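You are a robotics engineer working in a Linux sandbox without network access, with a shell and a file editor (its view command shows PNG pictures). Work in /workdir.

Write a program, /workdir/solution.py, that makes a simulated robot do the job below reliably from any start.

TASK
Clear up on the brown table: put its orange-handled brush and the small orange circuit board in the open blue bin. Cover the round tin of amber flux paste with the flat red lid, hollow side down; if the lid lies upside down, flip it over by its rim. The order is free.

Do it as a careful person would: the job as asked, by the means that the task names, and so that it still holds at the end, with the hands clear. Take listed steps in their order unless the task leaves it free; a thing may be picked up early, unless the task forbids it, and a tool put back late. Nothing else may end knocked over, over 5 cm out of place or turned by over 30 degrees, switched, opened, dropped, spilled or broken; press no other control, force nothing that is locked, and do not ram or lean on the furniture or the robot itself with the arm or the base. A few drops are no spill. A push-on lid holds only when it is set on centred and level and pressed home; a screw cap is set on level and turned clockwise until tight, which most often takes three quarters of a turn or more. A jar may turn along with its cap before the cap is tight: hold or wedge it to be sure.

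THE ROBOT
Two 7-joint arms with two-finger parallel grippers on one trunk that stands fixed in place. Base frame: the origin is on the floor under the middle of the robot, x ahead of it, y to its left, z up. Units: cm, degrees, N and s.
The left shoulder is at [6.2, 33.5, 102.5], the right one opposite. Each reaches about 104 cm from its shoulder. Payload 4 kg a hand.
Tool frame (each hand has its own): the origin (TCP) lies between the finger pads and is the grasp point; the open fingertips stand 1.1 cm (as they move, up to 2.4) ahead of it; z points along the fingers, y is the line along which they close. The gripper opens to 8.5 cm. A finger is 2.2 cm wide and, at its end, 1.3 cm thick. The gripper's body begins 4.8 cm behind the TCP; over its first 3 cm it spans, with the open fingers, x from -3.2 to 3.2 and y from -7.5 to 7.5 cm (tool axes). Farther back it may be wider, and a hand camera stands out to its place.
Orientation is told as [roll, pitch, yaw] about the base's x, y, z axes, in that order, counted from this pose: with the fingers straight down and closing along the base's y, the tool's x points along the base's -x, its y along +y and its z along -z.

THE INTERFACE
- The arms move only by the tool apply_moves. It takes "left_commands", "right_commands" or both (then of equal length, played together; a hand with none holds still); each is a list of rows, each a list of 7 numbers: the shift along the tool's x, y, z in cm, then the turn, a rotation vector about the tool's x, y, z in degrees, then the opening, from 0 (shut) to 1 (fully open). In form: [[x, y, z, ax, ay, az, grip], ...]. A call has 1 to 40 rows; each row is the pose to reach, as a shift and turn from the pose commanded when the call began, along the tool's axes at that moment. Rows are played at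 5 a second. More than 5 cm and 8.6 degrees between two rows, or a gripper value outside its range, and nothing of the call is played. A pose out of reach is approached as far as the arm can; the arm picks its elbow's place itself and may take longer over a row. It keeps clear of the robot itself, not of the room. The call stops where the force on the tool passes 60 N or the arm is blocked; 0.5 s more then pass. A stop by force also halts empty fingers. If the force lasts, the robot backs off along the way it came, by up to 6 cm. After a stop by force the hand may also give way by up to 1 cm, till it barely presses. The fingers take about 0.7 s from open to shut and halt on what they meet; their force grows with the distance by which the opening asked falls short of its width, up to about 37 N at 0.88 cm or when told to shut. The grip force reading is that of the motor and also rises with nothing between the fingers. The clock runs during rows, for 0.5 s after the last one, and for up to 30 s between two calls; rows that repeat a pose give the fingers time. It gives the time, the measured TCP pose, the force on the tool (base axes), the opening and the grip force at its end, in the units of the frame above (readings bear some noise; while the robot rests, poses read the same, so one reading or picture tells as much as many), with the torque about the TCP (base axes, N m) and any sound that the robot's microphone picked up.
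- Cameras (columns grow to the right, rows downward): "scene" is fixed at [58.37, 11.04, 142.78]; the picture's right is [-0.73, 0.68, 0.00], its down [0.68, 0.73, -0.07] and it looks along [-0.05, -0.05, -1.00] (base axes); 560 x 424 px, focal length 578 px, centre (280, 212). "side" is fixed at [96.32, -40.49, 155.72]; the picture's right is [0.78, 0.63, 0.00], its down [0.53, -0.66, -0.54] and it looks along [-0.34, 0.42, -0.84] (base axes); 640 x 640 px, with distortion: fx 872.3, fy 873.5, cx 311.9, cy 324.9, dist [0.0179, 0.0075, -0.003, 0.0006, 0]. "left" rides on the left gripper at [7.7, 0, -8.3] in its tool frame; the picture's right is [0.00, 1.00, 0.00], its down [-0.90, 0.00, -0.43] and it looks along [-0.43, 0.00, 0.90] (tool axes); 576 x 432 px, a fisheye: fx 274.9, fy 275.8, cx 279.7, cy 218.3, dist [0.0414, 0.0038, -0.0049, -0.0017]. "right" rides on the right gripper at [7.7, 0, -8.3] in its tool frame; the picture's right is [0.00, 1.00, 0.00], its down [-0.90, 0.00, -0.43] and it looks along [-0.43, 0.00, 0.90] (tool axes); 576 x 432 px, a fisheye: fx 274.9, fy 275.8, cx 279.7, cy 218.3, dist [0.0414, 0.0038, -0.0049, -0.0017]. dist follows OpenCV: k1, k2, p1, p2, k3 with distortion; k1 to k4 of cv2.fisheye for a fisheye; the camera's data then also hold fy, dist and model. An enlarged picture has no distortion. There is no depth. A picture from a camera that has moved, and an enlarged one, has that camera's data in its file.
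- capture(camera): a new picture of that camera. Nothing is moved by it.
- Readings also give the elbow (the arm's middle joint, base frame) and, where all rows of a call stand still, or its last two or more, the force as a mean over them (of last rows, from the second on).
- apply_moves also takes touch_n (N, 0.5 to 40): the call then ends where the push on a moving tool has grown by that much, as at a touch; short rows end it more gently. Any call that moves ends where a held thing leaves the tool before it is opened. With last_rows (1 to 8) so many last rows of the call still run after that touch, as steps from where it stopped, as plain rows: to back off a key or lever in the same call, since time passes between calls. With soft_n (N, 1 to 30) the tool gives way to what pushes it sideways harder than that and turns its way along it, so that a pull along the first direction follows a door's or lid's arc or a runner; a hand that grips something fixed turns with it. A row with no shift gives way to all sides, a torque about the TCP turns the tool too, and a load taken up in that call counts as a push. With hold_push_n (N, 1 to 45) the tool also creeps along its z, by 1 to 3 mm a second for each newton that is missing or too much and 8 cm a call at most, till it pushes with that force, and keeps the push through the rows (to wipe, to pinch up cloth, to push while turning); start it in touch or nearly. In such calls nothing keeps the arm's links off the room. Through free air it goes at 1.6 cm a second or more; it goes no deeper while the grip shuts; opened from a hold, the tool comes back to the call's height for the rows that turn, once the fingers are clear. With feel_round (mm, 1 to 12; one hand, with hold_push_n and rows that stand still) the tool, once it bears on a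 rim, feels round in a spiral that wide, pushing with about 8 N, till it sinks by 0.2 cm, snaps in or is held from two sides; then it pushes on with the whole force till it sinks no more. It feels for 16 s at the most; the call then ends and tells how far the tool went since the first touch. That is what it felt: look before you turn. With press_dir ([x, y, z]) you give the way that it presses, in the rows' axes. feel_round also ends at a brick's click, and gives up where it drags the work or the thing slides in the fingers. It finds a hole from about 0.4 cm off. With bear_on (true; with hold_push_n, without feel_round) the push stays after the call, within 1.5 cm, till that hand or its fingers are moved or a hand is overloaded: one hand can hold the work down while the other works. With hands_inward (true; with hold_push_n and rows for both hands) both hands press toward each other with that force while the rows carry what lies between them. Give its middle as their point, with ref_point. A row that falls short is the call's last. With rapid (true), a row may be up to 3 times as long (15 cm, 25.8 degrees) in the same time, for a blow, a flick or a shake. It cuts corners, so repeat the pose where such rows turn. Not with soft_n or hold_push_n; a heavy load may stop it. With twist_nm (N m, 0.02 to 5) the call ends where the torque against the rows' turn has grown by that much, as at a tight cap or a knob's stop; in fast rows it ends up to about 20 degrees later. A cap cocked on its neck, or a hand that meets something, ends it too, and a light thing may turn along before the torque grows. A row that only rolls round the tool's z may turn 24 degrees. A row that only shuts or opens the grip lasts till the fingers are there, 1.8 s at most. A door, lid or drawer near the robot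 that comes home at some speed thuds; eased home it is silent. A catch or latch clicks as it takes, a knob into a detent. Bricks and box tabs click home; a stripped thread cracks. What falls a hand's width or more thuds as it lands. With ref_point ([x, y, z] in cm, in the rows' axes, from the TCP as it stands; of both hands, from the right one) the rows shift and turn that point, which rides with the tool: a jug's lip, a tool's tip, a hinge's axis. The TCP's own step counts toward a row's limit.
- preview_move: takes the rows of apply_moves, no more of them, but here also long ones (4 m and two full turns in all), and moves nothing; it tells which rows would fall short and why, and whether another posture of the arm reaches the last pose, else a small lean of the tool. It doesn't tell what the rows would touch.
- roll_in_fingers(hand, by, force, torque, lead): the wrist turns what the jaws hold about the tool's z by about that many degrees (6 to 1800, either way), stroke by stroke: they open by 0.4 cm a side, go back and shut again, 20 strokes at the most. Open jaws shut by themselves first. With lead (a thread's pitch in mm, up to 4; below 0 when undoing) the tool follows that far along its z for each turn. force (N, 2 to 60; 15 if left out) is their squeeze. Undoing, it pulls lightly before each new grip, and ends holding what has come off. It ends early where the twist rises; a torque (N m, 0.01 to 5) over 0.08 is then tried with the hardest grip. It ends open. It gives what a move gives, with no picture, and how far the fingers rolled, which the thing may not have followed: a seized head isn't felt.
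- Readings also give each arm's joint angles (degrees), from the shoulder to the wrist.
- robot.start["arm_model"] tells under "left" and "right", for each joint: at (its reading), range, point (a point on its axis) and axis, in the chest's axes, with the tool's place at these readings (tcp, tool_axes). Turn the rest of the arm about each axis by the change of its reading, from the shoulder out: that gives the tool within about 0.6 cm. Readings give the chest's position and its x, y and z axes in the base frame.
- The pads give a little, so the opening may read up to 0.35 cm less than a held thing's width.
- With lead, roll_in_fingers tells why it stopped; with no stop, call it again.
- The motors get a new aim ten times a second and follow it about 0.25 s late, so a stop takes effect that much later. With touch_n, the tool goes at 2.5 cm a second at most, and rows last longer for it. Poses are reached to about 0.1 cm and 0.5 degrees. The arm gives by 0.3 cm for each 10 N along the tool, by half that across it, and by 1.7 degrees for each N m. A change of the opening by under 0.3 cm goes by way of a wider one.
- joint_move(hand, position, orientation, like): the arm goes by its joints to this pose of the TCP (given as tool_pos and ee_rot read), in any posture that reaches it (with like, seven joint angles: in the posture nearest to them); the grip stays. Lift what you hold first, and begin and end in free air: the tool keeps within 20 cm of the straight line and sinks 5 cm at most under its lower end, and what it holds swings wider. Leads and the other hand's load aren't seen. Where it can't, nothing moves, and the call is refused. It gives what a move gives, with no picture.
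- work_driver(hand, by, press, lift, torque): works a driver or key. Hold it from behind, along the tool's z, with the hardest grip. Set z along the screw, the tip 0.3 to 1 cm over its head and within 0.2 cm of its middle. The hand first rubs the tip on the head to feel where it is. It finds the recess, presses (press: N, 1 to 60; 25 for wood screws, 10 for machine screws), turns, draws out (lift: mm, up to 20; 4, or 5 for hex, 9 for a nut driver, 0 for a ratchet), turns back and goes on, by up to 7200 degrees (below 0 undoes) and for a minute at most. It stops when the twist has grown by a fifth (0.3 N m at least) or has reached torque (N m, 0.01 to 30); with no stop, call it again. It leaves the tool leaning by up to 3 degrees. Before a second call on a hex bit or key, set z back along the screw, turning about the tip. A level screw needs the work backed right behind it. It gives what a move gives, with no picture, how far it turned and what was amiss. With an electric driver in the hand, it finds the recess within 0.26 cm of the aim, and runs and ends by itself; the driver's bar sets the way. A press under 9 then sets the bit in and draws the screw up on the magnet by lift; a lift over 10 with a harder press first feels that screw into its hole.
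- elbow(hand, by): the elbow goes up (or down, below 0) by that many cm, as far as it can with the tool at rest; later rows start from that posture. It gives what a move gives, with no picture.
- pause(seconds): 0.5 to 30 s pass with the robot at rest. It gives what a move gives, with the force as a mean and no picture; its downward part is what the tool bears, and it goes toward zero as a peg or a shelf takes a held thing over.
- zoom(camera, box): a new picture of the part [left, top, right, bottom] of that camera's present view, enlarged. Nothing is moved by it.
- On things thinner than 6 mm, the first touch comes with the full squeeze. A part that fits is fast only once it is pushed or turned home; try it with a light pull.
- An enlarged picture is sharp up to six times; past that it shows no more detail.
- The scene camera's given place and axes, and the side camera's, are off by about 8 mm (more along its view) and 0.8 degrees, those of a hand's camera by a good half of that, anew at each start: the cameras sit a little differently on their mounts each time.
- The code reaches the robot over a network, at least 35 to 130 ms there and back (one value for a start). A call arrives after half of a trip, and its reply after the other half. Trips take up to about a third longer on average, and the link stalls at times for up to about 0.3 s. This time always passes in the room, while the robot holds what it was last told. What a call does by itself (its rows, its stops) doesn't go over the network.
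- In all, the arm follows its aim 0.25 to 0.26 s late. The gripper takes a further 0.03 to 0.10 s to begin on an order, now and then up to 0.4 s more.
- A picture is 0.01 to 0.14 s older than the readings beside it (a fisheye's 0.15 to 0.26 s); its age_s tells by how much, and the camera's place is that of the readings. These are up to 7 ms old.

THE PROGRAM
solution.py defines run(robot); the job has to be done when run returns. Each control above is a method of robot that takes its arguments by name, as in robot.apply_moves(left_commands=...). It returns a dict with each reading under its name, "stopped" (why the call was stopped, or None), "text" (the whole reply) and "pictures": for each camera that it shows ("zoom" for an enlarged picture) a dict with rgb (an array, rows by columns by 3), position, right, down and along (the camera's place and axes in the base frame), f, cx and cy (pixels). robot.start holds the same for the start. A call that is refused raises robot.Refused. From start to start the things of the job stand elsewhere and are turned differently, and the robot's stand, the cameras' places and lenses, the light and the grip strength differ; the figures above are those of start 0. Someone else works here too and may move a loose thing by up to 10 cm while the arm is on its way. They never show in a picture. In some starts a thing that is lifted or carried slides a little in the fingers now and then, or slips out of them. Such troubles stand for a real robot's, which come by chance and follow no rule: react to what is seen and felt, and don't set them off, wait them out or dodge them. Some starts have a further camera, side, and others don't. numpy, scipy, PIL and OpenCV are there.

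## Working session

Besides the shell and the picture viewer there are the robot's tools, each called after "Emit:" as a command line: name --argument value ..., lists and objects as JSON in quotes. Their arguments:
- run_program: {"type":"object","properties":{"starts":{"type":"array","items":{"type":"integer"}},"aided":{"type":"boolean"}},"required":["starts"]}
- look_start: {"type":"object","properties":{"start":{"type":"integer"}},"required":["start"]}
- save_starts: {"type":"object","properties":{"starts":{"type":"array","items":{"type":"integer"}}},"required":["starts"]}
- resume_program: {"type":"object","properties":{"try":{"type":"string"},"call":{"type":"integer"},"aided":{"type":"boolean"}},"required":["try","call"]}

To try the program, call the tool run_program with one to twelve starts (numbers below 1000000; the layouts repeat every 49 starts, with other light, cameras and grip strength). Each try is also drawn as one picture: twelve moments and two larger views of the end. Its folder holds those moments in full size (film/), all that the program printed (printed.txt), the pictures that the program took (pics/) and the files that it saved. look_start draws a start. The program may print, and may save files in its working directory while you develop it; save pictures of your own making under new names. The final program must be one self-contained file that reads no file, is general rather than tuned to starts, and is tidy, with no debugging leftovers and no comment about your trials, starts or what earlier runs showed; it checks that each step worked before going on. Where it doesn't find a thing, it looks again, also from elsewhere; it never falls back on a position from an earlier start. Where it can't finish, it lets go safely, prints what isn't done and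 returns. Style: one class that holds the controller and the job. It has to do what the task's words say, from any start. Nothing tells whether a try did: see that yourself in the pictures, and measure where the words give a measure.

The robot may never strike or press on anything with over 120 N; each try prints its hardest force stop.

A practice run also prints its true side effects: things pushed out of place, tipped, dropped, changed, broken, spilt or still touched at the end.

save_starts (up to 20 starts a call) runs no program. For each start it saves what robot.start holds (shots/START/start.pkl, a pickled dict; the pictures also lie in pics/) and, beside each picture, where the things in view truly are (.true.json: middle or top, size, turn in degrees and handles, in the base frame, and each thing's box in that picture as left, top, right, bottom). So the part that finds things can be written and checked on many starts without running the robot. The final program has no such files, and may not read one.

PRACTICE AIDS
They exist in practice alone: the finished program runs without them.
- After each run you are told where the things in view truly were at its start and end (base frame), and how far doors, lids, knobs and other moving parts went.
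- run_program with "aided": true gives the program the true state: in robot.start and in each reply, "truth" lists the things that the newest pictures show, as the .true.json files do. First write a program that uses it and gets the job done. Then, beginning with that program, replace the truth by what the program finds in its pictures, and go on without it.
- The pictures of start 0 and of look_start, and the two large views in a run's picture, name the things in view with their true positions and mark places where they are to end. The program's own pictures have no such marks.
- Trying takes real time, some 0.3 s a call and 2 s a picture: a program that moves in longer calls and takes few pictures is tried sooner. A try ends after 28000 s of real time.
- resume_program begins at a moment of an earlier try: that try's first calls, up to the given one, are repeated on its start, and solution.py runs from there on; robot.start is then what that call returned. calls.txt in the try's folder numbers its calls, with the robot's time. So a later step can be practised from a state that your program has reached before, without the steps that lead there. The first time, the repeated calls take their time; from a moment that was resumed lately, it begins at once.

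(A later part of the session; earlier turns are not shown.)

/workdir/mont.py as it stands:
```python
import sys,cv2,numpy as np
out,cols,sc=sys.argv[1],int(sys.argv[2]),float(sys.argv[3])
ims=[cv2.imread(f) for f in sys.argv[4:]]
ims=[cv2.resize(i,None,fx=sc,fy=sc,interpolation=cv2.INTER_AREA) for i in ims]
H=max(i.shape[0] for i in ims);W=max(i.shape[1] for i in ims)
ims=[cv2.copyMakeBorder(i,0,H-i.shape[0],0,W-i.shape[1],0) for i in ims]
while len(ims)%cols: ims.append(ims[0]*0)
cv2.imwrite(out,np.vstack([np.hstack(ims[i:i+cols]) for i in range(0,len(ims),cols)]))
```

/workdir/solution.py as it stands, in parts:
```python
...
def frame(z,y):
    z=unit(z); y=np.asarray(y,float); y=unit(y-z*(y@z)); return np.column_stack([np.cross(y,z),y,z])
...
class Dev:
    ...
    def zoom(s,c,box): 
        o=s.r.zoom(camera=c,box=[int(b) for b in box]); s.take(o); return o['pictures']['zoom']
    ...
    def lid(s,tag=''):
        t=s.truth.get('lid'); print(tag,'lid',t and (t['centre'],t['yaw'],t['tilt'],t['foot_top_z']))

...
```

Emit:
run_program --starts '[0,3,4,6,7,13]' --aided true

```text
start 0: the program crashed; ended at 16 s after 7 calls; force stops 0; side effects: none; picture: runs/011_start0/film.png
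truly, at the start (base frame, cm): flat brush middle [49.1, 2.7, 38.5], turned 16.0 degrees; parts bin middle [66.4, 21.8, 44.2], turned -102.0 degrees; audio board middle [69.9, 6.4, 38.7], turned 82.0 degrees; lid middle [67.4, 21.6, 39.2], turned 12.0 degrees; tin of flux paste middle [68.7, -7.9, 38.8], turned 70.0 degrees; piece of sleeving middle [44.7, -5.4, 38.3]; brass lug middle [49.5, -1.2, 38.1], turned -89.0 degrees
truly, at the end (base frame, cm): flat brush middle [49.1, 2.7, 38.5], turned 16.0 degrees; parts bin middle [66.4, 21.8, 44.2], turned -102.0 degrees; audio board middle [69.9, 6.4, 38.7], turned 82.0 degrees; lid middle [67.4, 21.6, 39.2], turned 12.0 degrees; tin of flux paste middle [68.7, -7.9, 38.8], turned 70.0 degrees; piece of sleeving middle [44.7, -5.4, 38.3]; brass lug middle [49.5, -1.2, 38.1], turned -89.0 degrees; screw middle [42.2, 2.6, 38.3], turned -170.0 degrees; brown table middle [55.9, 9.1, 19.0], turned -90.0 degrees; fan rotor middle [56.3, -38.0, 39.4], turned to -0.0 degrees (shut 0.0, open 360.0)
truly, parts that move: fan rotor turns from 0 (shut) to 360 (open) degrees: -0 at the start, -0 to -0 on the way, -0 at the end
jm left [  18.   47.   18.  113.  -80.   33. -109.] [17.5, 46.7, 16.3, 113.1, -78.2, 31.3, -109.8]
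jm right [ 25.  47.  13. 110. 102. -26.  60.] [24.3, 47.1, 11.5, 110.0, 102.6, -25.5, 59.8]
jm left None [10.2, 89.7, 55.5, 4.2, -74.5, 102.4, -108.3]
Traceback (most recent call last):
  File "solution.py", line 131, in run
    d.jm(h,p,R)
    ~~~~^^^^^^^
  File "solution.py", line 105, in _jm
    o=s.jmove(h,p,R,q); print('jm',h,None if q is None else q.round(),o[h+'_joint angles']); return o
  File "solution.py", line 51, in jmove
    return s.take(s.r.joint_move(hand=h,position=[float(x) for x in p],orientation=[float(x) for x in R2rpy(R)],**kw))
                  ~~~~~~~~~~~~~~^^^^^^^^^^^^^^^^^^^^^^^^^^^^^^^^^^^^^^^^^^^^^^^^^^^^^^^^^^^^^^^^^^^^^^^^^^^^^^^^^^^^^
Refused: it found no way there; nothing moved

start 3: the program crashed; ended at 18 s after 7 calls; force stops 0; side effects: none; picture: runs/011_start3/film.png
truly, at the start (base frame, cm): flat brush middle [54.1, 2.7, 38.5], turned 16.0 degrees; parts bin middle [67.1, 21.4, 44.2], turned 81.0 degrees; audio board middle [59.1, -7.6, 38.7], turned -99.0 degrees; lid middle [63.5, 18.5, 46.5], turned -99.0 degrees; tin of flux paste middle [69.5, -2.6, 38.8], turned 84.0 degrees; piece of sleeving middle [49.7, -5.4, 38.3]; brass lug middle [54.5, -1.2, 38.1], turned -89.0 degrees; screw middle [47.2, 2.6, 38.3], turned -170.0 degrees; fan rotor middle [61.3, -38.0, 39.4], turned to -0.0 degrees (shut 0.0, open 360.0)
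truly, at the end (base frame, cm): flat brush middle [54.1, 2.7, 38.5], turned 16.0 degrees; parts bin middle [67.1, 21.4, 44.2], turned 81.0 degrees; audio board middle [59.1, -7.6, 38.7], turned -99.0 degrees; lid middle [63.5, 18.5, 46.5], turned -99.0 degrees; tin of flux paste middle [69.5, -2.6, 38.8], turned 84.0 degrees; piece of sleeving middle [49.7, -5.4, 38.3]; brass lug middle [54.5, -1.2, 38.1], turned -89.0 degrees; screw middle [47.2, 2.6, 38.3], turned -170.0 degrees; brown table middle [60.9, 9.1, 19.0], turned -90.0 degrees
truly, parts that move: fan rotor turns from 0 (shut) to 360 (open) degrees: -0 at the start, -0 to -0 on the way, -0 at the end
jm left [ 11.  46.   8. 113. 106. -26.  68.] [10.4, 46.0, 6.4, 112.8, 107.4, -24.9, 66.6]
jm right [ 25.  47.  13. 110. 102. -26.  59.] [24.1, 47.1, 11.1, 110.0, 102.8, -25.1, 59.6]
jm left None [10.5, 90.7, 96.5, 2.5, 64.0, -103.6, 69.9]
Traceback (most recent call last):
  File "solution.py", line 131, in run
    d.jm(h,p,R)
    ~~~~^^^^^^^
  File "solution.py", line 105, in _jm
    o=s.jmove(h,p,R,q); print('jm',h,None if q is None else q.round(),o[h+'_joint angles']); return o
  File "solution.py", line 51, in jmove
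    return s.take(s.r.joint_move(hand=h,position=[float(x) for x in p],orientation=[float(x) for x in R2rpy(R)],**kw))
                  ~~~~~~~~~~~~~~^^^^^^^^^^^^^^^^^^^^^^^^^^^^^^^^^^^^^^^^^^^^^^^^^^^^^^^^^^^^^^^^^^^^^^^^^^^^^^^^^^^^^
Refused: it found no way there; nothing moved

start 4: the program crashed; ended at 18 s after 7 calls; force stops 0; side effects: none; picture: runs/011_start4/film.png
truly, at the start (base frame, cm): flat brush middle [54.1, -2.3, 38.5], turned 16.0 degrees; parts bin middle [73.5, 12.5, 44.2], turned 0.0 degrees; audio board middle [53.8, 11.5, 38.7], turned 137.0 degrees; lid middle [56.4, 12.3, 39.8], turned -92.0 degrees; tin of flux paste middle [77.8, -7.2, 38.8], turned -19.0 degrees; piece of sleeving middle [49.7, -10.4, 38.3]; brass lug middle [54.5, -6.2, 38.1], turned -89.0 degrees; screw middle [47.2, -2.4, 38.3], turned -170.0 degrees
truly, at the end (base frame, cm): flat brush middle [54.1, -2.3, 38.5], turned 16.0 degrees; parts bin middle [73.5, 12.5, 44.2], turned 0.0 degrees; audio board middle [53.8, 11.5, 38.7], turned 137.0 degrees; lid middle [56.4, 12.3, 39.8], turned -92.0 degrees; tin of flux paste middle [77.8, -7.2, 38.8], turned -19.0 degrees; piece of sleeving middle [49.7, -10.4, 38.3]; brass lug middle [54.5, -6.2, 38.1], turned -89.0 degrees; screw middle [47.2, -2.4, 38.3], turned -170.0 degrees; brown table middle [60.9, 4.1, 19.0], turned -90.0 degrees
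jm left [ 11.  46.   8. 113. 106. -26.  68.] [10.6, 46.0, 6.6, 112.8, 106.9, -25.0, 67.0]
jm right [ 25.  47.  13. 110. 102. -26.  60.] [24.4, 47.1, 11.5, 110.2, 101.7, -25.4, 60.4]
jm left None [10.4, 90.6, 94.7, 2.5, 65.6, -103.7, 70.0]
Traceback (most recent call last):
  File "solution.py", line 131, in run
    d.jm(h,p,R)
    ~~~~^^^^^^^
  File "solution.py", line 105, in _jm
    o=s.jmove(h,p,R,q); print('jm',h,None if q is None else q.round(),o[h+'_joint angles']); return o
  File "solution.py", line 51, in jmove
    return s.take(s.r.joint_move(hand=h,position=[float(x) for x in p],orientation=[float(x) for x in R2rpy(R)],**kw))
                  ~~~~~~~~~~~~~~^^^^^^^^^^^^^^^^^^^^^^^^^^^^^^^^^^^^^^^^^^^^^^^^^^^^^^^^^^^^^^^^^^^^^^^^^^^^^^^^^^^^^
Refused: it found no way there; nothing moved

start 6: the program crashed; ended at 19 s after 7 calls; force stops 0; side effects: none; picture: runs/011_start6/film.png
truly, at the start (base frame, cm): flat brush middle [49.1, -2.3, 38.5], turned 16.0 degrees; parts bin middle [64.3, 13.7, 44.2], turned 107.0 degrees; audio board middle [55.1, -7.5, 38.7], turned -89.0 degrees; lid middle [59.0, 12.7, 51.8], turned -90.0 degrees; tin of flux paste middle [68.9, -4.9, 38.8], turned -74.0 degrees; piece of sleeving middle [44.7, -10.4, 38.3]; brass lug middle [49.5, -6.2, 38.1], turned -89.0 degrees; screw middle [42.2, -2.4, 38.3], turned -170.0 degrees; fan rotor middle [56.3, -43.0, 39.4], turned to -0.0 degrees (shut 0.0, open 360.0)
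truly, at the end (base frame, cm): flat brush middle [49.1, -2.3, 38.5], turned 16.0 degrees; parts bin middle [64.3, 13.7, 44.2], turned 107.0 degrees; audio board middle [55.1, -7.5, 38.7], turned -89.0 degrees; lid middle [59.0, 12.7, 51.8], turned -90.0 degrees; tin of flux paste middle [68.9, -4.9, 38.8], turned -74.0 degrees; brass lug middle [49.5, -6.2, 38.1], turned -89.0 degrees; piece of sleeving middle [44.7, -10.4, 38.3]; screw middle [42.2, -2.4, 38.3], turned -170.0 degrees; brown table middle [55.9, 4.1, 19.0], turned -90.0 degrees
truly, parts that move: fan rotor turns from 0 (shut) to 360 (open) degrees: -0 at the start, -0 to -0 on the way, -0 at the end
jm left [-27.  62. -53. 111.  74.  25. 115.] [-26.6, 60.8, -51.9, 111.4, 72.8, 24.1, 115.9]
jm right [ 25.  47.  13. 110. 102. -26.  60.] [24.1, 47.0, 11.0, 109.9, 103.0, -25.0, 59.3]
jm left None [10.5, 90.6, 90.8, 2.7, 69.7, -103.5, 70.3]
Traceback (most recent call last):
  File "solution.py", line 131, in run
    d.jm(h,p,R)
    ~~~~^^^^^^^
  File "solution.py", line 105, in _jm
    o=s.jmove(h,p,R,q); print('jm',h,None if q is None else q.round(),o[h+'_joint angles']); return o
  File "solution.py", line 51, in jmove
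    return s.take(s.r.joint_move(hand=h,position=[float(x) for x in p],orientation=[float(x) for x in R2rpy(R)],**kw))
                  ~~~~~~~~~~~~~~^^^^^^^^^^^^^^^^^^^^^^^^^^^^^^^^^^^^^^^^^^^^^^^^^^^^^^^^^^^^^^^^^^^^^^^^^^^^^^^^^^^^^
Refused: it found no way there; nothing moved

start 7: the program crashed; ended at 17 s after 7 calls; force stops 0; side effects: none; picture: runs/011_start7/film.png
truly, at the start (base frame, cm): flat brush middle [54.1, -7.3, 38.5], turned 16.0 degrees; parts bin middle [74.6, 9.3, 44.2], turned 169.0 degrees; audio board middle [77.8, -18.8, 38.7], turned 82.0 degrees; lid middle [54.5, 7.3, 39.9], turned -112.0 degrees; tin of flux paste middle [55.8, 1.9, 38.8], turned -29.0 degrees; piece of sleeving middle [49.7, -15.4, 38.3]; brass lug middle [54.5, -11.2, 38.1], turned -89.0 degrees; fan rotor middle [61.3, -48.0, 39.4], turned to -0.0 degrees (shut 0.0, open 360.0)
truly, at the end (base frame, cm): flat brush middle [54.1, -7.3, 38.5], turned 16.0 degrees; parts bin middle [74.6, 9.3, 44.2], turned 169.0 degrees; audio board middle [77.8, -18.8, 38.7], turned 82.0 degrees; lid middle [54.5, 7.3, 39.9], turned -112.0 degrees; tin of flux paste middle [55.8, 1.9, 38.8], turned -29.0 degrees; brass lug middle [54.5, -11.2, 38.1], turned -89.0 degrees; screw middle [47.2, -7.4, 38.3], turned -170.0 degrees; piece of sleeving middle [49.7, -15.4, 38.3]; brown table middle [60.8, -0.9, 19.0], turned -90.0 degrees
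truly, parts that move: fan rotor turns from 0 (shut) to 360 (open) degrees: -0 at the start, -0 to -0 on the way, -0 at the end
jm left [ 11.  46.   8. 113. 106. -26.  68.] [11.0, 46.0, 7.1, 112.8, 106.7, -25.4, 67.2]
jm right [ 25.  47.  13. 110. 102. -26.  60.] [24.0, 47.0, 10.8, 109.8, 104.1, -24.9, 58.1]
jm left None [10.5, 90.7, 94.6, 2.4, 66.0, -103.6, 69.9]
Traceback (most recent call last):
  File "solution.py", line 131, in run
    d.jm(h,p,R)
    ~~~~^^^^^^^
  File "solution.py", line 105, in _jm
    o=s.jmove(h,p,R,q); print('jm',h,None if q is None else q.round(),o[h+'_joint angles']); return o
  File "solution.py", line 51, in jmove
    return s.take(s.r.joint_move(hand=h,position=[float(x) for x in p],orientation=[float(x) for x in R2rpy(R)],**kw))
                  ~~~~~~~~~~~~~~^^^^^^^^^^^^^^^^^^^^^^^^^^^^^^^^^^^^^^^^^^^^^^^^^^^^^^^^^^^^^^^^^^^^^^^^^^^^^^^^^^^^^
Refused: it found no way there; nothing moved

start 13: the program crashed; ended at 19 s after 7 calls; force stops 0; side effects: none; picture: runs/011_start13/film.png
truly, at the start (base frame, cm): flat brush middle [49.1, -2.3, 38.5], turned 16.0 degrees; parts bin middle [52.0, 17.6, 44.2], turned -104.0 degrees; audio board middle [55.1, -7.5, 38.7], turned -89.0 degrees; lid middle [59.6, 12.2, 51.2], turned -93.0 degrees; tin of flux paste middle [70.0, -5.1, 38.8], turned -126.0 degrees; piece of sleeving middle [44.7, -10.4, 38.3]; brass lug middle [49.5, -6.2, 38.1], turned -89.0 degrees; screw middle [42.2, -2.4, 38.3], turned -170.0 degrees; fan rotor middle [56.3, -43.0, 39.4], turned to -0.0 degrees (shut 0.0, open 360.0)
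truly, at the end (base frame, cm): flat brush middle [49.1, -2.3, 38.5], turned 16.0 degrees; parts bin middle [52.0, 17.6, 44.2], turned -104.0 degrees; audio board middle [55.1, -7.5, 38.7], turned -89.0 degrees; lid middle [59.6, 12.2, 51.2], turned -93.0 degrees; tin of flux paste middle [70.0, -5.1, 38.8], turned -126.0 degrees; brass lug middle [49.5, -6.2, 38.1], turned -89.0 degrees; piece of sleeving middle [44.7, -10.4, 38.3]; screw middle [42.2, -2.4, 38.3], turned -170.0 degrees; brown table middle [55.9, 4.1, 19.0], turned -90.0 degrees
truly, parts that move: fan rotor turns from 0 (shut) to 360 (open) degrees: -0 at the start, -0 to -0 on the way, -0 at the end
jm left [-27.  62. -53. 111.  74.  25. 115.] [-26.8, 60.9, -51.7, 111.4, 72.7, 23.7, 116.4]
jm right [ 25.  47.  13. 110. 102. -26.  60.] [24.3, 47.1, 11.4, 110.0, 102.2, -25.2, 59.7]
jm left None [10.5, 90.6, 94.0, 2.5, 66.5, -103.6, 69.9]
Traceback (most recent call last):
  File "solution.py", line 131, in run
    d.jm(h,p,R)
    ~~~~^^^^^^^
  File "solution.py", line 105, in _jm
    o=s.jmove(h,p,R,q); print('jm',h,None if q is None else q.round(),o[h+'_joint angles']); return o
  File "solution.py", line 51, in jmove
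    return s.take(s.r.joint_move(hand=h,position=[float(x) for x in p],orientation=[float(x) for x in R2rpy(R)],**kw))
                  ~~~~~~~~~~~~~~^^^^^^^^^^^^^^^^^^^^^^^^^^^^^^^^^^^^^^^^^^^^^^^^^^^^^^^^^^^^^^^^^^^^^^^^^^^^^^^^^^^^^
Refused: it found no way there; nothing moved
```

```bash
cd /workdir; mkdir -p src; cat > src/a_head.py <<'E'
"""Put the brush and the circuit board in the blue bin and cover the flux tin with the red lid.

Units are cm, degrees, N and s. A pose is a 4 x 4 matrix; unless said otherwise it is in the base frame.
"""
import itertools

import cv2
import numpy as np
from scipy import ndimage
from scipy.optimize import least_squares
from scipy.spatial.transform import Rotation

HANDS = ("left", "right")
OTHER = {"left": "right", "right": "left"}
SIDE = {"left": 1, "right": -1}
X, Y, Z = np.eye(3)

# The robot.
FINGERS_DOWN = np.diag([-1.0, 1.0, -1.0])
FULL_OPENING = 8.5
CAMERA_PLACE = np.array([7.7, 0.0, -8.3])
CAMERA_AXES = np.array([[0.0, -0.9026, -0.4305], [1.0, 0.0, 0.0], [0.0, -0.4305, 0.9026]])
WRIST_BEHIND_TCP = 30.95
UPPER_ARM, FOREARM = 42.1, 31.4
E
cat > src/b_geom.py <<'E'


# ---------------------------------------------------------------- geometry

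def unit(v):
    v = np.asarray(v, float)
    return v / np.linalg.norm(v, axis=-1, keepdims=True)


def turn(axis, degrees):
    return Rotation.from_rotvec(unit(axis) * np.radians(degrees)).as_matrix()


def pose(position=(0, 0, 0), axes=np.eye(3)):
    result = np.eye(4)
    result[:3, :3], result[:3, 3] = axes, position
    return result


def flat_pose(x, y, z, yaw):
    return pose((x, y, z), turn(Z, yaw))


def small_pose(values):
    """The pose for a shift and a rotation vector in degrees."""
    return pose(values[:3], Rotation.from_rotvec(values[3:6], degrees=True).as_matrix())


def axes_from(z, y):
    """Axes with this z and with their y as near to the given one as can be."""
    z = unit(z)
    y = unit(y - z * np.dot(y, z))
    return np.column_stack([np.cross(y, z), y, z])


def shifted(frame, offset):
    """The pose, or each of a stack of poses, shifted in the base frame."""
    result = np.array(frame)
    result[..., :3, 3] += offset
    return result


def backed(tool, distance):
    return shifted(tool, -distance * tool[..., :3, 2])


def carry(frame, points):
    """Points given in the frame (or in each of a stack of frames), in the base frame."""
    return points @ np.swapaxes(frame[..., :3, :3], -1, -2) + frame[..., None, :3, 3]


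def within(frame, points):
    return (points - frame[:3, 3]) @ frame[:3, :3]


def angle_between(a, b):
    return np.degrees(np.arccos(np.clip((np.trace(a[:3, :3].T @ b[:3, :3]) - 1) / 2, -1, 1)))


def distance_between(a, b):
    return np.linalg.norm(a[:3, 3] - b[:3, 3])


def between(a, b, step, turn_step):
    """Poses along the straight way from a (left out) to b."""
    count = max(1, int(np.ceil(max(distance_between(a, b) / step, angle_between(a, b) / turn_step))))
    twist = Rotation.from_matrix(a[:3, :3].T @ b[:3, :3]).as_rotvec()
    return [pose(a[:3, 3] + (b[:3, 3] - a[:3, 3]) * u, a[:3, :3] @ Rotation.from_rotvec(twist * u).as_matrix())
            for u in np.arange(1, count + 1) / count]


def pose_from_reading(position, angles):
    return pose(position, Rotation.from_euler("xyz", angles, degrees=True).as_matrix() @ FINGERS_DOWN)


def reading_angles(tool):
    return Rotation.from_matrix(tool[:3, :3] @ FINGERS_DOWN).as_euler("xyz", degrees=True).tolist()


def tip_reach(opening):
    """How far the fingertips stand ahead of the TCP: they swing on links and advance as they shut."""
    return np.sqrt(5.75 ** 2 - (opening / 2 - 0.58) ** 2) - 3.35


def looking_pose(target, eye, yaw):
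    """The tool pose that puts the hand's camera at eye and sees the target clear of the fingers."""
    axes = axes_from(target - eye, turn(Z, yaw) @ Y) @ turn(Y, 8)
    return pose(eye - axes @ CAMERA_PLACE, axes)


# ---------------------------------------------------------------- arm kinematics

POSTURE_SEEDS = np.array([[a, 80, c, 80, e, f, g] for a, c, e, f, g in itertools.product(
    (-30, 30), (-50, 0, 50), (-100, 0, 100), (-50, 50), (-90, 90))], float)


def read_arm(start, hand):
    model = start["arm_model"][hand]
    arm = {key: np.array(model[key], float) for key in ("at", "range", "point", "tcp")}
    arm["axis"] = unit(model["axis"])
    arm["tool"] = Rotation.from_matrix(np.transpose(model["tool_axes"])).as_matrix()
    arm["chest"] = np.array(start["chest position"], float)
    arm["shoulder"] = arm["chest"] + [*arm["point"][0, :2], arm["point"][1, 2]]
    return arm


def arm_frames(arm, joints):
    """For each row of joint angles: the TCP, the tool's axes, and a point and the axis of each joint."""
    axes, origin = np.tile(np.eye(3), (len(joints), 1, 1)), np.tile(arm["chest"], (len(joints), 1))
    points, directions = [], []
    for j in range(7):
        points.append(axes @ arm["point"][j] + origin)
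        directions.append(axes @ arm["axis"][j])
        change = np.outer(joints[:, j] - arm["at"][j], arm["axis"][j])
        axes = axes @ Rotation.from_rotvec(change, degrees=True).as_matrix()
        origin = points[-1] - axes @ arm["point"][j]
    return axes @ arm["tcp"] + origin, axes @ arm["tool"], np.stack(points, 1), np.stack(directions, 1)


def solve_joints(arm, seeds, tool, rounds=36):
    """Damped least squares from each seed, easing away from the joints' ends: angles, and which arrived."""
    joints = np.array(seeds, float)
    low, high = arm["range"].T
    for left in range(rounds, -1, -1):
        tcp, axes, points, directions = arm_frames(arm, joints)
        error = np.hstack([(tool[:3, 3] - tcp) / 30,
                           Rotation.from_matrix(tool[:3, :3] @ axes.transpose(0, 2, 1)).as_rotvec()])
        if not left:
            return joints, np.linalg.norm(error, axis=1) < 0.01
        jacobian = np.concatenate([np.cross(directions, tcp[:, None] - points) / 30, directions], 2)
        inverse = jacobian @ np.linalg.inv(jacobian.transpose(0, 2, 1) @ jacobian + 2e-3 * np.eye(6))
        ease = -0.05 * (left > 6) * ((2 * joints - low - high) / (high - low)) ** 5 * (np.arange(7) != 3)
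        step = np.degrees((inverse @ (error - (ease[:, None] @ jacobian)[:, 0])[..., None])[..., 0] + ease)
        joints += step * np.minimum(1, 25 / np.abs(step).max(1, keepdims=True).clip(1e-9))
        joints[:, ::2] = (joints[:, ::2] + 180) % 360 - 180
        joints[:, 1::2] = np.clip(joints[:, 1::2], low[1::2], high[1::2])


def postures(arm, tools, now):
    """Postures at the first tool pose from which the others can be followed, the most comfortable first."""
    low, high = arm["range"].T
    first, good = solve_joints(arm, np.vstack([POSTURE_SEEDS, now]), tools[0])
    first = joints = first[good]
    cost = np.abs(first - now).sum(1) / 60
    for i, tool in enumerate(tools):
        if i and len(first):
            earlier = joints
            joints, good = solve_joints(arm, earlier, tool, rounds=10)
            cost = cost + np.where(good & (np.abs(joints - earlier).max(1) < 100), 0, np.inf)
        if not len(first):
            return []
        room = np.minimum(joints - low, high - joints) + 35 * (np.arange(7) == 3)
        elbow = arm_frames(arm, joints)[2][:, 3]
        cost = cost + np.where(room.min(1) > 4, 0, np.inf) + (
            (np.maximum(0, 45 - room) ** 2).sum(1) / 80 + np.maximum(0, 20 - np.abs(joints[:, 5])) / 4
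            - elbow[:, 2] / 5 + np.maximum(0, 25 - elbow[:, 0]) + np.maximum(0, 22 - np.abs(elbow[:, 1])) / 2
        ) / len(tools)
    chosen = []
    for i in np.argsort(cost):
        if np.isfinite(cost[i]) and all(np.abs(first[i] - q).max() > 30 for q in chosen):
            chosen.append(first[i])
    return chosen[:4]


def reach_room(arm, tools):
    """Roughly how many cm each tool pose lies inside the arm's reach (below 0: outside)."""
    along = tools[..., :3, 2]
    wrist = tools[..., :3, 3] - WRIST_BEHIND_TCP * along
    span = wrist - arm["shoulder"]
    length = np.linalg.norm(span, axis=-1)
    bent = np.clip(length, 30, UPPER_ARM + FOREARM)
    at_shoulder = np.degrees(np.arccos((UPPER_ARM ** 2 + bent ** 2 - FOREARM ** 2) / (2 * UPPER_ARM * bent)))
    at_wrist = np.degrees(np.arccos((FOREARM ** 2 + bent ** 2 - UPPER_ARM ** 2) / (2 * FOREARM * bent)))
    droop = np.degrees(np.arccos(span[..., 2] / length)) - at_shoulder
    kink = np.degrees(np.arccos(np.clip((along * span).sum(-1) / length, -1, 1))) + 0.3 * at_wrist
    off_trunk = np.hypot(wrist[..., 0], np.maximum(np.abs(wrist[..., 1]) - 15, 0)) - 25
    return np.min([72.6 - length, length - 34, (120 - droop) / 2, (110 - kink) / 2, off_trunk], axis=0)
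E
cat > src/m_motion.py <<'E'


# ---------------------------------------------------------------- the controller and the job

class TableJob:
    """Drives the robot through the job. A step that goes wrong raises RuntimeError and is tried again."""

    def __init__(self, robot):
        self.robot = robot
        self.reading = robot.start
        self.arm = {hand: read_arm(robot.start, hand) for hand in HANDS}
        self.aim = {hand: self.tool(hand) for hand in HANDS}
        self.opening = {hand: FULL_OPENING for hand in HANDS}
        self.mount = {hand: np.eye(4) for hand in HANDS}
        self.INIT

    # ------------------------------------------------------------ readings and moves

    def tool(self, hand):
        return pose_from_reading(self.reading[hand + "_tool_pos"], self.reading[hand + "_ee_rot"])

    def width(self, hand):
        return self.reading[hand + "_grip_width"]

    def joints(self, hand):
        return np.array(self.reading[hand + "_joint angles"], float)

    def rows(self, hand, tools, openings):
        relative = np.linalg.inv(self.aim[hand]) @ np.array(tools)
        twists = Rotation.from_matrix(relative[:, :3, :3]).as_rotvec(degrees=True)
        return np.column_stack([relative[:, :3, 3], twists, np.clip(np.array(openings) / FULL_OPENING, 0, 1)]).tolist()

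    def play(self, hand, tools, openings=None, **options):
        """Play tool poses as rows. True if the hand arrived, False if it was stopped or fell short."""
        openings = [self.opening[hand]] * len(tools) if openings is None else list(openings)
        size = 20 if angle_between(tools[0], tools[-1]) > 90 or len(tools) > 40 else 40
        for i in range(0, len(tools), size):
            rows = self.rows(hand, tools[i:i + size], openings[i:i + size])
            self.reading = self.robot.apply_moves(**{hand + "_commands": rows}, **options)
            goal, now = tools[i:i + size][-1], self.tool(hand)
            self.opening[hand] = openings[i:i + size][-1]
            arrived = not self.reading["stopped"] and distance_between(goal, now) < 0.7 and angle_between(goal, now) < 2.5
            self.aim[hand] = goal if arrived else now
            if not arrived:
                return False
        return True

    def move(self, hand, *waypoints, step=3.5, turn_step=7.5, **options):
        tools = [self.aim[hand]]
        for waypoint in waypoints:
            tools += between(tools[-1], waypoint, step, turn_step)
        return self.play(hand, tools[1:], **options)

    def set_opening(self, hand, opening):
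        self.play(hand, [self.aim[hand]] * 2, [opening] * 2)

    def can_follow(self, hand, waypoints):
        """Whether the arm gets through the waypoints on straight lines from the posture that it has now."""
        tools = [self.aim[hand]]
        for waypoint in waypoints:
            tools += between(tools[-1], waypoint, 40, 60)
        rows = self.rows(hand, tools[1:], [self.opening[hand]] * (len(tools) - 1))
        try:
            reply = self.robot.preview_move(**{hand + "_commands": rows})
        except self.robot.Refused:
            return False
        return "fall short" not in reply["text"]

    def swing(self, hand, goal, then=()):
        """Go by the joints to a posture at the goal from which the further waypoints can be followed."""
        for posture in postures(self.arm[hand], [goal, *then], self.joints(hand)):
            try:
                self.reading = self.robot.joint_move(hand=hand, position=goal[:3, 3].tolist(),
                                                     orientation=reading_angles(goal), like=posture.tolist())
            except self.robot.Refused:
                continue
            self.aim[hand] = self.tool(hand)
            if self.reading["stopped"] or distance_between(goal, self.aim[hand]) > 1.5:
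                return False
            if not then or self.can_follow(hand, then):
                return True
        return False

    def settle(self):
        self.reading = self.robot.pause(seconds=0.5)

    def picture(self, hand, target, radius):
        """An enlarged picture from the hand's camera of what lies within the radius about the target."""
        lens = self.robot.start["pictures"][hand]
        camera = self.tool(hand) @ pose(CAMERA_PLACE, CAMERA_AXES)
        x, y, z = within(camera, np.asarray(target, float))
        off_axis = np.arctan2(np.hypot(x, y), z)
        middle = [lens["cx"], lens["cy"]] + lens["f"] * off_axis * (1 + lens["dist"][0] * off_axis ** 2) * unit([x, y])
        size = np.array(lens["rgb"].shape[1::-1])
        half = np.clip(lens["f"] * np.arctan(radius / np.linalg.norm([x, y, z])), 30, 190)
        middle = np.clip(middle, half, size - half)
        box = np.concatenate([middle - half, middle + half]).astype(int).tolist()
        shot = self.robot.zoom(camera=hand, box=box)["pictures"]["zoom"]
        axes = Rotation.from_matrix(np.column_stack([shot["right"], shot["down"], shot["along"]])).as_matrix()
        view = {"rgb": np.asarray(shot["rgb"]), "f": shot["f"], "centre": np.array([shot["cx"], shot["cy"]]),
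                "hand": hand, "nominal": pose(shot["position"], axes),
                "hands": {h: (self.tool(h), self.width(h)) for h in HANDS}}
        view["camera"] = view["nominal"] @ self.mount[hand]
        return view
E
cat > dev/e8.py <<'E'
import pickle
def run(robot):
    d=TableJob(robot); C=np.array([59,4,38.]); views=[]
    T={t['name']:t for t in robot.start['truth']}
    for eye,yaw in SURVEY:
        for h in HANDS:
            sg=SIDE[h]
            print(h,d.swing(h,looking_pose(C,C+np.array(eye)*[1,sg,1],yaw*sg)),d.joints(h),d.reading['t'])
        d.settle()
        for h in HANDS: views.append(d.picture(h,C,30))
    close=[]
    d.swing('right',pose([45,-32,78],FINGERS_DOWN))
    L=np.array(T['lid']['centre'])
    for off,yaw in (((-9,3,27),0),((-6,16,24),40)):
        if d.swing('left',looking_pose(L,L+off,yaw)): d.settle(); close.append(d.picture('left',L,14))
    o=robot.capture(camera='scene'); T.update({t['name']:t for t in o['truth']})
    pickle.dump(dict(views=views,close=close,truth=T,start=robot.start),open('data.pkl','wb'))
SURVEY=(((-20,16,38),0),((5,16,42),100),((-6,27,34),-50))
E
cat > mk2.sh <<'E'
cat src/a_head.py src/b_geom.py src/m_motion.py dev/$1.py | grep -v self.INIT > solution.py
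E
sh mk2.sh e8; python3 - <<'E'
from solution import *
import time
st=pickle.load(open('shots/0/start.pkl','rb')); C=np.array([59,4,38.])
for eye,yaw in SURVEY:
    for h in HANDS:
        sg=SIDE[h]; T=looking_pose(C,C+np.array(eye)*[1,sg,1],yaw*sg); a=read_arm(st,h); t=time.time()
        print(h,T[:3,3].round(),reach_room(a,T).round(1),[q.round().tolist() for q in postures(a,[T],np.array(st[h+'_joint angles']))[:2]],round(time.time()-t,2))
E
```

```text
left [49. 17. 71.] -0.1 [[21.0, 50.0, 16.0, 128.0, -124.0, 34.0, -63.0], [-20.0, 59.0, -41.0, 127.0, -37.0, -23.0, -134.0]] 0.06
right [49. -9. 71.] 2.1 [[21.0, 49.0, -2.0, 123.0, 32.0, -21.0, 132.0], [-9.0, 62.0, -45.0, 122.0, 131.0, 29.0, 48.0]] 0.05
left [62. 23. 69.] 2.6 [[-2.0, 65.0, 6.0, 74.0, -41.0, 57.0, 113.0], [14.0, 70.0, 37.0, 75.0, -68.0, 73.0, 126.0]] 0.04
right [ 62. -15.  69.] 4.5 [[-4.0, 67.0, -15.0, 74.0, -21.0, 47.0, 94.0], [12.0, 66.0, 17.0, 75.0, -55.0, 59.0, 114.0]] 0.04
left [58. 21. 69.] 5.7 [[-2.0, 60.0, 4.0, 95.0, -61.0, 42.0, -66.0], [-20.0, 64.0, -25.0, 94.0, -22.0, 27.0, -95.0]] 0.03
right [ 58. -13.  69.] 8.1 [[6.0, 60.0, 3.0, 95.0, 115.0, -38.0, 109.0], [4.0, 60.0, -0.0, 95.0, -62.0, 36.0, -72.0]] 0.03
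```

Emit:
run_program --starts '[0,3,4,6,7]' --aided true

```text
start 0: the program ran to its end; ended at 73 s after 23 calls; force stops 0; side effects: none; picture: runs/012_start0/film.png
truly, at the start (base frame, cm): flat brush middle [49.1, 2.7, 38.5], turned 16.0 degrees; parts bin middle [66.4, 21.8, 44.2], turned -102.0 degrees; audio board middle [69.9, 6.4, 38.7], turned 82.0 degrees; lid middle [67.4, 21.6, 39.2], turned 12.0 degrees; tin of flux paste middle [68.7, -7.9, 38.8], turned 70.0 degrees; piece of sleeving middle [44.7, -5.4, 38.3]; brass lug middle [49.5, -1.2, 38.1], turned -89.0 degrees
truly, at the end (base frame, cm): flat brush middle [49.1, 2.7, 38.5], turned 16.0 degrees; parts bin middle [66.4, 21.8, 44.2], turned -102.0 degrees; audio board middle [69.9, 6.4, 38.7], turned 82.0 degrees; lid middle [67.4, 21.6, 39.2], turned 12.0 degrees; tin of flux paste middle [68.7, -7.9, 38.8], turned 70.0 degrees; long screwdriver middle [63.7, 62.0, 35.9], turned 6.0 degrees; tiny screwdriver middle [69.8, 68.8, 35.2], turned 106.0 degrees; small pliers handle middle [57.0, 65.9, 35.2], turned to 0.0 degrees (shut 0.0, open 30.0); old black test lead middle [77.2, 68.1, 36.7]; stained black probe middle [76.6, 69.0, 35.4], turned 32.0 degrees; brown table middle [55.9, 9.1, 19.0], turned -90.0 degrees; small pliers middle [56.5, 67.3, 35.3], turned 177.0 degrees; tuner board middle [62.4, 71.1, 35.6], turned -71.0 degrees; stained red probe middle [83.7, 69.0, 35.4], turned 66.0 degrees; fan rotor middle [56.3, -38.0, 39.4], turned to -0.0 degrees (shut 0.0, open 360.0); television chassis middle [104.8, 51.0, 41.7], turned -90.0 degrees
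truly, parts that move: fan rotor turns from 0 (shut) to 360 (open) degrees: -0 at the start, -0 to -0 on the way, -0 at the end; fan head turns from 0 (shut) to 25 (open) degrees: -0 at the start, -0 to -0 on the way, -0 at the end; small pliers handle turns from 0 (shut) to 30 (open) degrees: 0 at the start, 0 to 0 on the way, 0 at the end
left True [  21.3   49.7   16.5  127.6 -123.    34.1  -64.3] 5.1
right True [ 19.7  49.5  -3.  123.5  30.  -20.5 134.6] 9.2
left True [  4.5  66.2  17.7  74.2 -52.   62.5 119.3] 20.6
right True [  2.2  65.4  -2.   74.  -36.   50.7 103.7] 25.0
left True [  4.4  60.8  15.2  95.2 -69.5  48.8 -61.3] 36.4
right True [  3.8  60.3  -0.1  94.8 -62.5  35.7 -71.6] 46.0

start 3: the program ran to its end; ended at 67 s after 23 calls; force stops 0; side effects: none; picture: runs/012_start3/film.png
truly, at the start (base frame, cm): flat brush middle [54.1, 2.7, 38.5], turned 16.0 degrees; parts bin middle [67.1, 21.4, 44.2], turned 81.0 degrees; audio board middle [59.1, -7.6, 38.7], turned -99.0 degrees; lid middle [63.5, 18.5, 46.5], turned -99.0 degrees; tin of flux paste middle [69.5, -2.6, 38.8], turned 84.0 degrees; piece of sleeving middle [49.7, -5.4, 38.3]; brass lug middle [54.5, -1.2, 38.1], turned -89.0 degrees; screw middle [47.2, 2.6, 38.3], turned -170.0 degrees; fan rotor middle [61.3, -38.0, 39.4], turned to -0.0 degrees (shut 0.0, open 360.0)
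truly, at the end (base frame, cm): flat brush middle [54.1, 2.7, 38.5], turned 16.0 degrees; parts bin middle [67.1, 21.4, 44.2], turned 81.0 degrees; audio board middle [59.1, -7.6, 38.7], turned -99.0 degrees; lid middle [63.5, 18.5, 46.5], turned -99.0 degrees; tin of flux paste middle [69.5, -2.6, 38.8], turned 84.0 degrees; long screwdriver middle [68.7, 62.0, 35.9], turned 6.0 degrees; brown table middle [60.9, 9.1, 19.0], turned -90.0 degrees; small pliers handle middle [62.0, 65.9, 35.2], turned to 0.0 degrees (shut 0.0, open 30.0); screw middle [47.2, 2.6, 38.3], turned -170.0 degrees; fan rotor middle [61.3, -38.0, 39.4], turned to -0.0 degrees (shut 0.0, open 360.0); brass lug middle [54.5, -1.2, 38.1], turned -89.0 degrees; small pliers middle [61.5, 67.3, 35.3], turned 177.0 degrees; tiny screwdriver middle [74.8, 68.8, 35.2], turned 106.0 degrees
truly, parts that move: fan rotor turns from 0 (shut) to 360 (open) degrees: -0 at the start, -0 to -0 on the way, -0 at the end; fan head turns from 0 (shut) to 25 (open) degrees: -0 at the start, -0 to -0 on the way, -0 at the end; small pliers handle turns from 0 (shut) to 30 (open) degrees: 0 at the start, 0 to 0 on the way, 0 at the end
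left True [  8.7  49.1  -0.8 127.5  42.7 -24.6 134.2] 4.0
right True [ 21.7  49.3  -0.6 123.5  32.8 -21.1 131. ] 8.4
left True [ -5.8  65.4  -2.5  73.7 -32.6  53.8 108.5] 14.6
right True [  2.3  65.4  -1.9  74.  -36.1  50.8 103.7] 19.1
left True [ -4.4  60.2   1.2  94.7 -57.7  39.7 -68.1] 30.1
right True [  4.4  60.2   0.6  94.8 -63.1  36.  -71.3] 39.8

start 4: the program ran to its end; ended at 56 s after 23 calls; force stops 0; side effects: none; picture: runs/012_start4/film.png
truly, at the start (base frame, cm): flat brush middle [54.1, -2.3, 38.5], turned 16.0 degrees; parts bin middle [73.5, 12.5, 44.2], turned 0.0 degrees; audio board middle [53.8, 11.5, 38.7], turned 137.0 degrees; lid middle [56.4, 12.3, 39.8], turned -92.0 degrees; tin of flux paste middle [77.8, -7.2, 38.8], turned -19.0 degrees; piece of sleeving middle [49.7, -10.4, 38.3]; brass lug middle [54.5, -6.2, 38.1], turned -89.0 degrees; screw middle [47.2, -2.4, 38.3], turned -170.0 degrees
truly, at the end (base frame, cm): flat brush middle [54.1, -2.3, 38.5], turned 16.0 degrees; parts bin middle [70.5, 12.6, 44.2], turned 0.0 degrees; audio board middle [53.8, 11.5, 38.7], turned 137.0 degrees; lid middle [56.4, 12.3, 39.8], turned -92.0 degrees; tin of flux paste middle [77.8, -7.2, 38.8], turned -19.0 degrees; brown table middle [60.9, 4.1, 19.0], turned -90.0 degrees; long screwdriver middle [68.7, 57.0, 35.9], turned 6.0 degrees; screw middle [47.2, -2.4, 38.3], turned -170.0 degrees; brass lug middle [54.5, -6.2, 38.1], turned -89.0 degrees; small pliers handle middle [62.0, 60.9, 35.2], turned to 0.0 degrees (shut 0.0, open 30.0); small pliers middle [61.5, 62.3, 35.3], turned 177.0 degrees; piece of sleeving middle [49.7, -10.4, 38.3]; fan rotor middle [61.3, -43.0, 39.4], turned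 to -0.0 degrees (shut 0.0, open 360.0); tiny screwdriver middle [74.8, 63.8, 35.2], turned 106.0 degrees; tuner board middle [67.4, 66.1, 35.6], turned -71.0 degrees
truly, parts that move: fan rotor turns from 0 (shut) to 360 (open) degrees: -0 at the start, -0 to -0 on the way, -0 at the end; fan head turns from 0 (shut) to 25 (open) degrees: -0 at the start, -0 to -0 on the way, -0 at the end; small pliers handle turns from 0 (shut) to 30 (open) degrees: 0 at the start, 0 to 0 on the way, 0 at the end
left True [  9.6  49.1   0.5 127.6  43.8 -25.5 132.8] 4.5
right True [ 21.2  49.3  -1.2 123.4  32.  -20.8 131.9] 8.4
left True [ -6.1  65.5  -3.   73.7 -32.1  53.6 107.8] 14.6
right True [  1.8  65.4  -2.8  74.  -35.3  50.4 103.5] 19.0
left True [ -4.7  60.2   0.7  94.6 -57.   39.5 -68.9] 29.9
right True [  3.8  60.2  -0.2  94.9 -62.5  35.6 -71.5] 39.5

start 6: the program ran to its end; ended at 56 s after 23 calls; force stops 0; side effects: none; picture: runs/012_start6/film.png
truly, at the start (base frame, cm): flat brush middle [49.1, -2.3, 38.5], turned 16.0 degrees; parts bin middle [64.3, 13.7, 44.2], turned 107.0 degrees; audio board middle [55.1, -7.5, 38.7], turned -89.0 degrees; lid middle [59.0, 12.7, 51.8], turned -90.0 degrees; tin of flux paste middle [68.9, -4.9, 38.8], turned -74.0 degrees; piece of sleeving middle [44.7, -10.4, 38.3]; brass lug middle [49.5, -6.2, 38.1], turned -89.0 degrees; screw middle [42.2, -2.4, 38.3], turned -170.0 degrees; fan rotor middle [56.3, -43.0, 39.4], turned to -0.0 degrees (shut 0.0, open 360.0)
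truly, at the end (base frame, cm): flat brush middle [49.1, -2.3, 38.5], turned 16.0 degrees; parts bin middle [64.3, 13.7, 44.2], turned 107.0 degrees; audio board middle [55.1, -7.5, 38.7], turned -89.0 degrees; lid middle [59.0, 12.7, 51.8], turned -90.0 degrees; tin of flux paste middle [68.9, -4.9, 38.8], turned -74.0 degrees; fan rotor middle [56.3, -43.0, 39.4], turned to -0.0 degrees (shut 0.0, open 360.0); long screwdriver middle [63.7, 57.0, 35.9], turned 6.0 degrees; brown table middle [55.9, 4.1, 19.0], turned -90.0 degrees; screw middle [42.2, -2.4, 38.3], turned -170.0 degrees
truly, parts that move: fan rotor turns from 0 (shut) to 360 (open) degrees: -0 at the start, -0 to -0 on the way, -0 at the end; fan head turns from 0 (shut) to 25 (open) degrees: -0 at the start, -0 to -0 on the way, -0 at the end
left True [ 10.   48.9   0.7 127.5  44.  -25.  132.2] 4.8
right True [ 20.9  49.2  -1.3 123.2  33.5 -20.5 130.6] 8.5
left True [ -6.1  65.5  -3.1  73.6 -31.9  53.6 107.8] 14.7
right True [  2.1  65.2  -2.3  74.2 -35.7  50.2 103.6] 19.2
left True [ -4.6  60.3   1.1  94.7 -57.9  39.9 -67.9] 30.3
right True [  4.   60.3   0.1  94.6 -62.4  35.9 -72. ] 40.0

start 7: the program ran to its end; ended at 56 s after 23 calls; force stops 0; side effects: none; picture: runs/012_start7/film.png
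truly, at the start (base frame, cm): flat brush middle [54.1, -7.3, 38.5], turned 16.0 degrees; parts bin middle [74.6, 9.3, 44.2], turned 169.0 degrees; audio board middle [77.8, -18.8, 38.7], turned 82.0 degrees; lid middle [54.5, 7.3, 39.9], turned -112.0 degrees; tin of flux paste middle [55.8, 1.9, 38.8], turned -29.0 degrees; piece of sleeving middle [49.7, -15.4, 38.3]; brass lug middle [54.5, -11.2, 38.1], turned -89.0 degrees; fan rotor middle [61.3, -48.0, 39.4], turned to -0.0 degrees (shut 0.0, open 360.0)
truly, at the end (base frame, cm): flat brush middle [54.1, -7.3, 38.5], turned 16.0 degrees; parts bin middle [74.6, 9.3, 44.2], turned 169.0 degrees; audio board middle [77.8, -18.8, 38.7], turned 82.0 degrees; lid middle [54.5, 7.3, 39.9], turned -112.0 degrees; tin of flux paste middle [55.8, 1.9, 38.8], turned -29.0 degrees; brown table middle [60.8, -0.9, 19.0], turned -90.0 degrees; long screwdriver middle [68.7, 52.0, 35.9], turned 6.0 degrees; screw middle [47.2, -7.4, 38.3], turned -170.0 degrees; brass lug middle [54.5, -11.2, 38.1], turned -89.0 degrees; small pliers handle middle [62.0, 55.9, 35.2], turned to 0.0 degrees (shut 0.0, open 30.0); small pliers middle [61.5, 57.3, 35.3], turned 177.0 degrees; piece of sleeving middle [49.7, -15.4, 38.3]; tuner board middle [67.4, 61.1, 35.6], turned -71.0 degrees; tiny screwdriver middle [74.8, 58.8, 35.2], turned 106.0 degrees; fan rotor middle [61.3, -48.0, 39.4], turned to -0.0 degrees (shut 0.0, open 360.0)
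truly, parts that move: fan rotor turns from 0 (shut) to 360 (open) degrees: -0 at the start, -0 to -0 on the way, -0 at the end; small pliers handle turns from 0 (shut) to 30 (open) degrees: 0 at the start, 0 to 0 on the way, 0 at the end
left True [ 10.1  48.9   0.8 127.6  43.4 -25.3 132.6] 5.2
right True [ 21.6  49.4  -0.7 123.6  32.5 -21.3 131.2] 8.5
left True [ -4.2  65.3   0.7  74.1 -36.1  54.6 110.6] 14.6
right True [  2.4  65.3  -2.   74.1 -35.8  50.5 103.4] 19.0
left True [ -5.1  60.3   0.6  94.6 -57.4  39.7 -68.3] 29.9
right True [  3.9  60.1  -0.1  95.1 -62.9  35.3 -71.6] 39.6
```

```bash
cd /workdir; python3 mont.py v1.png 4 0.85 runs/012_start0/pics/*zoom.png runs/012_start3/pics/*zoom.png
```

```text
(no output)
```

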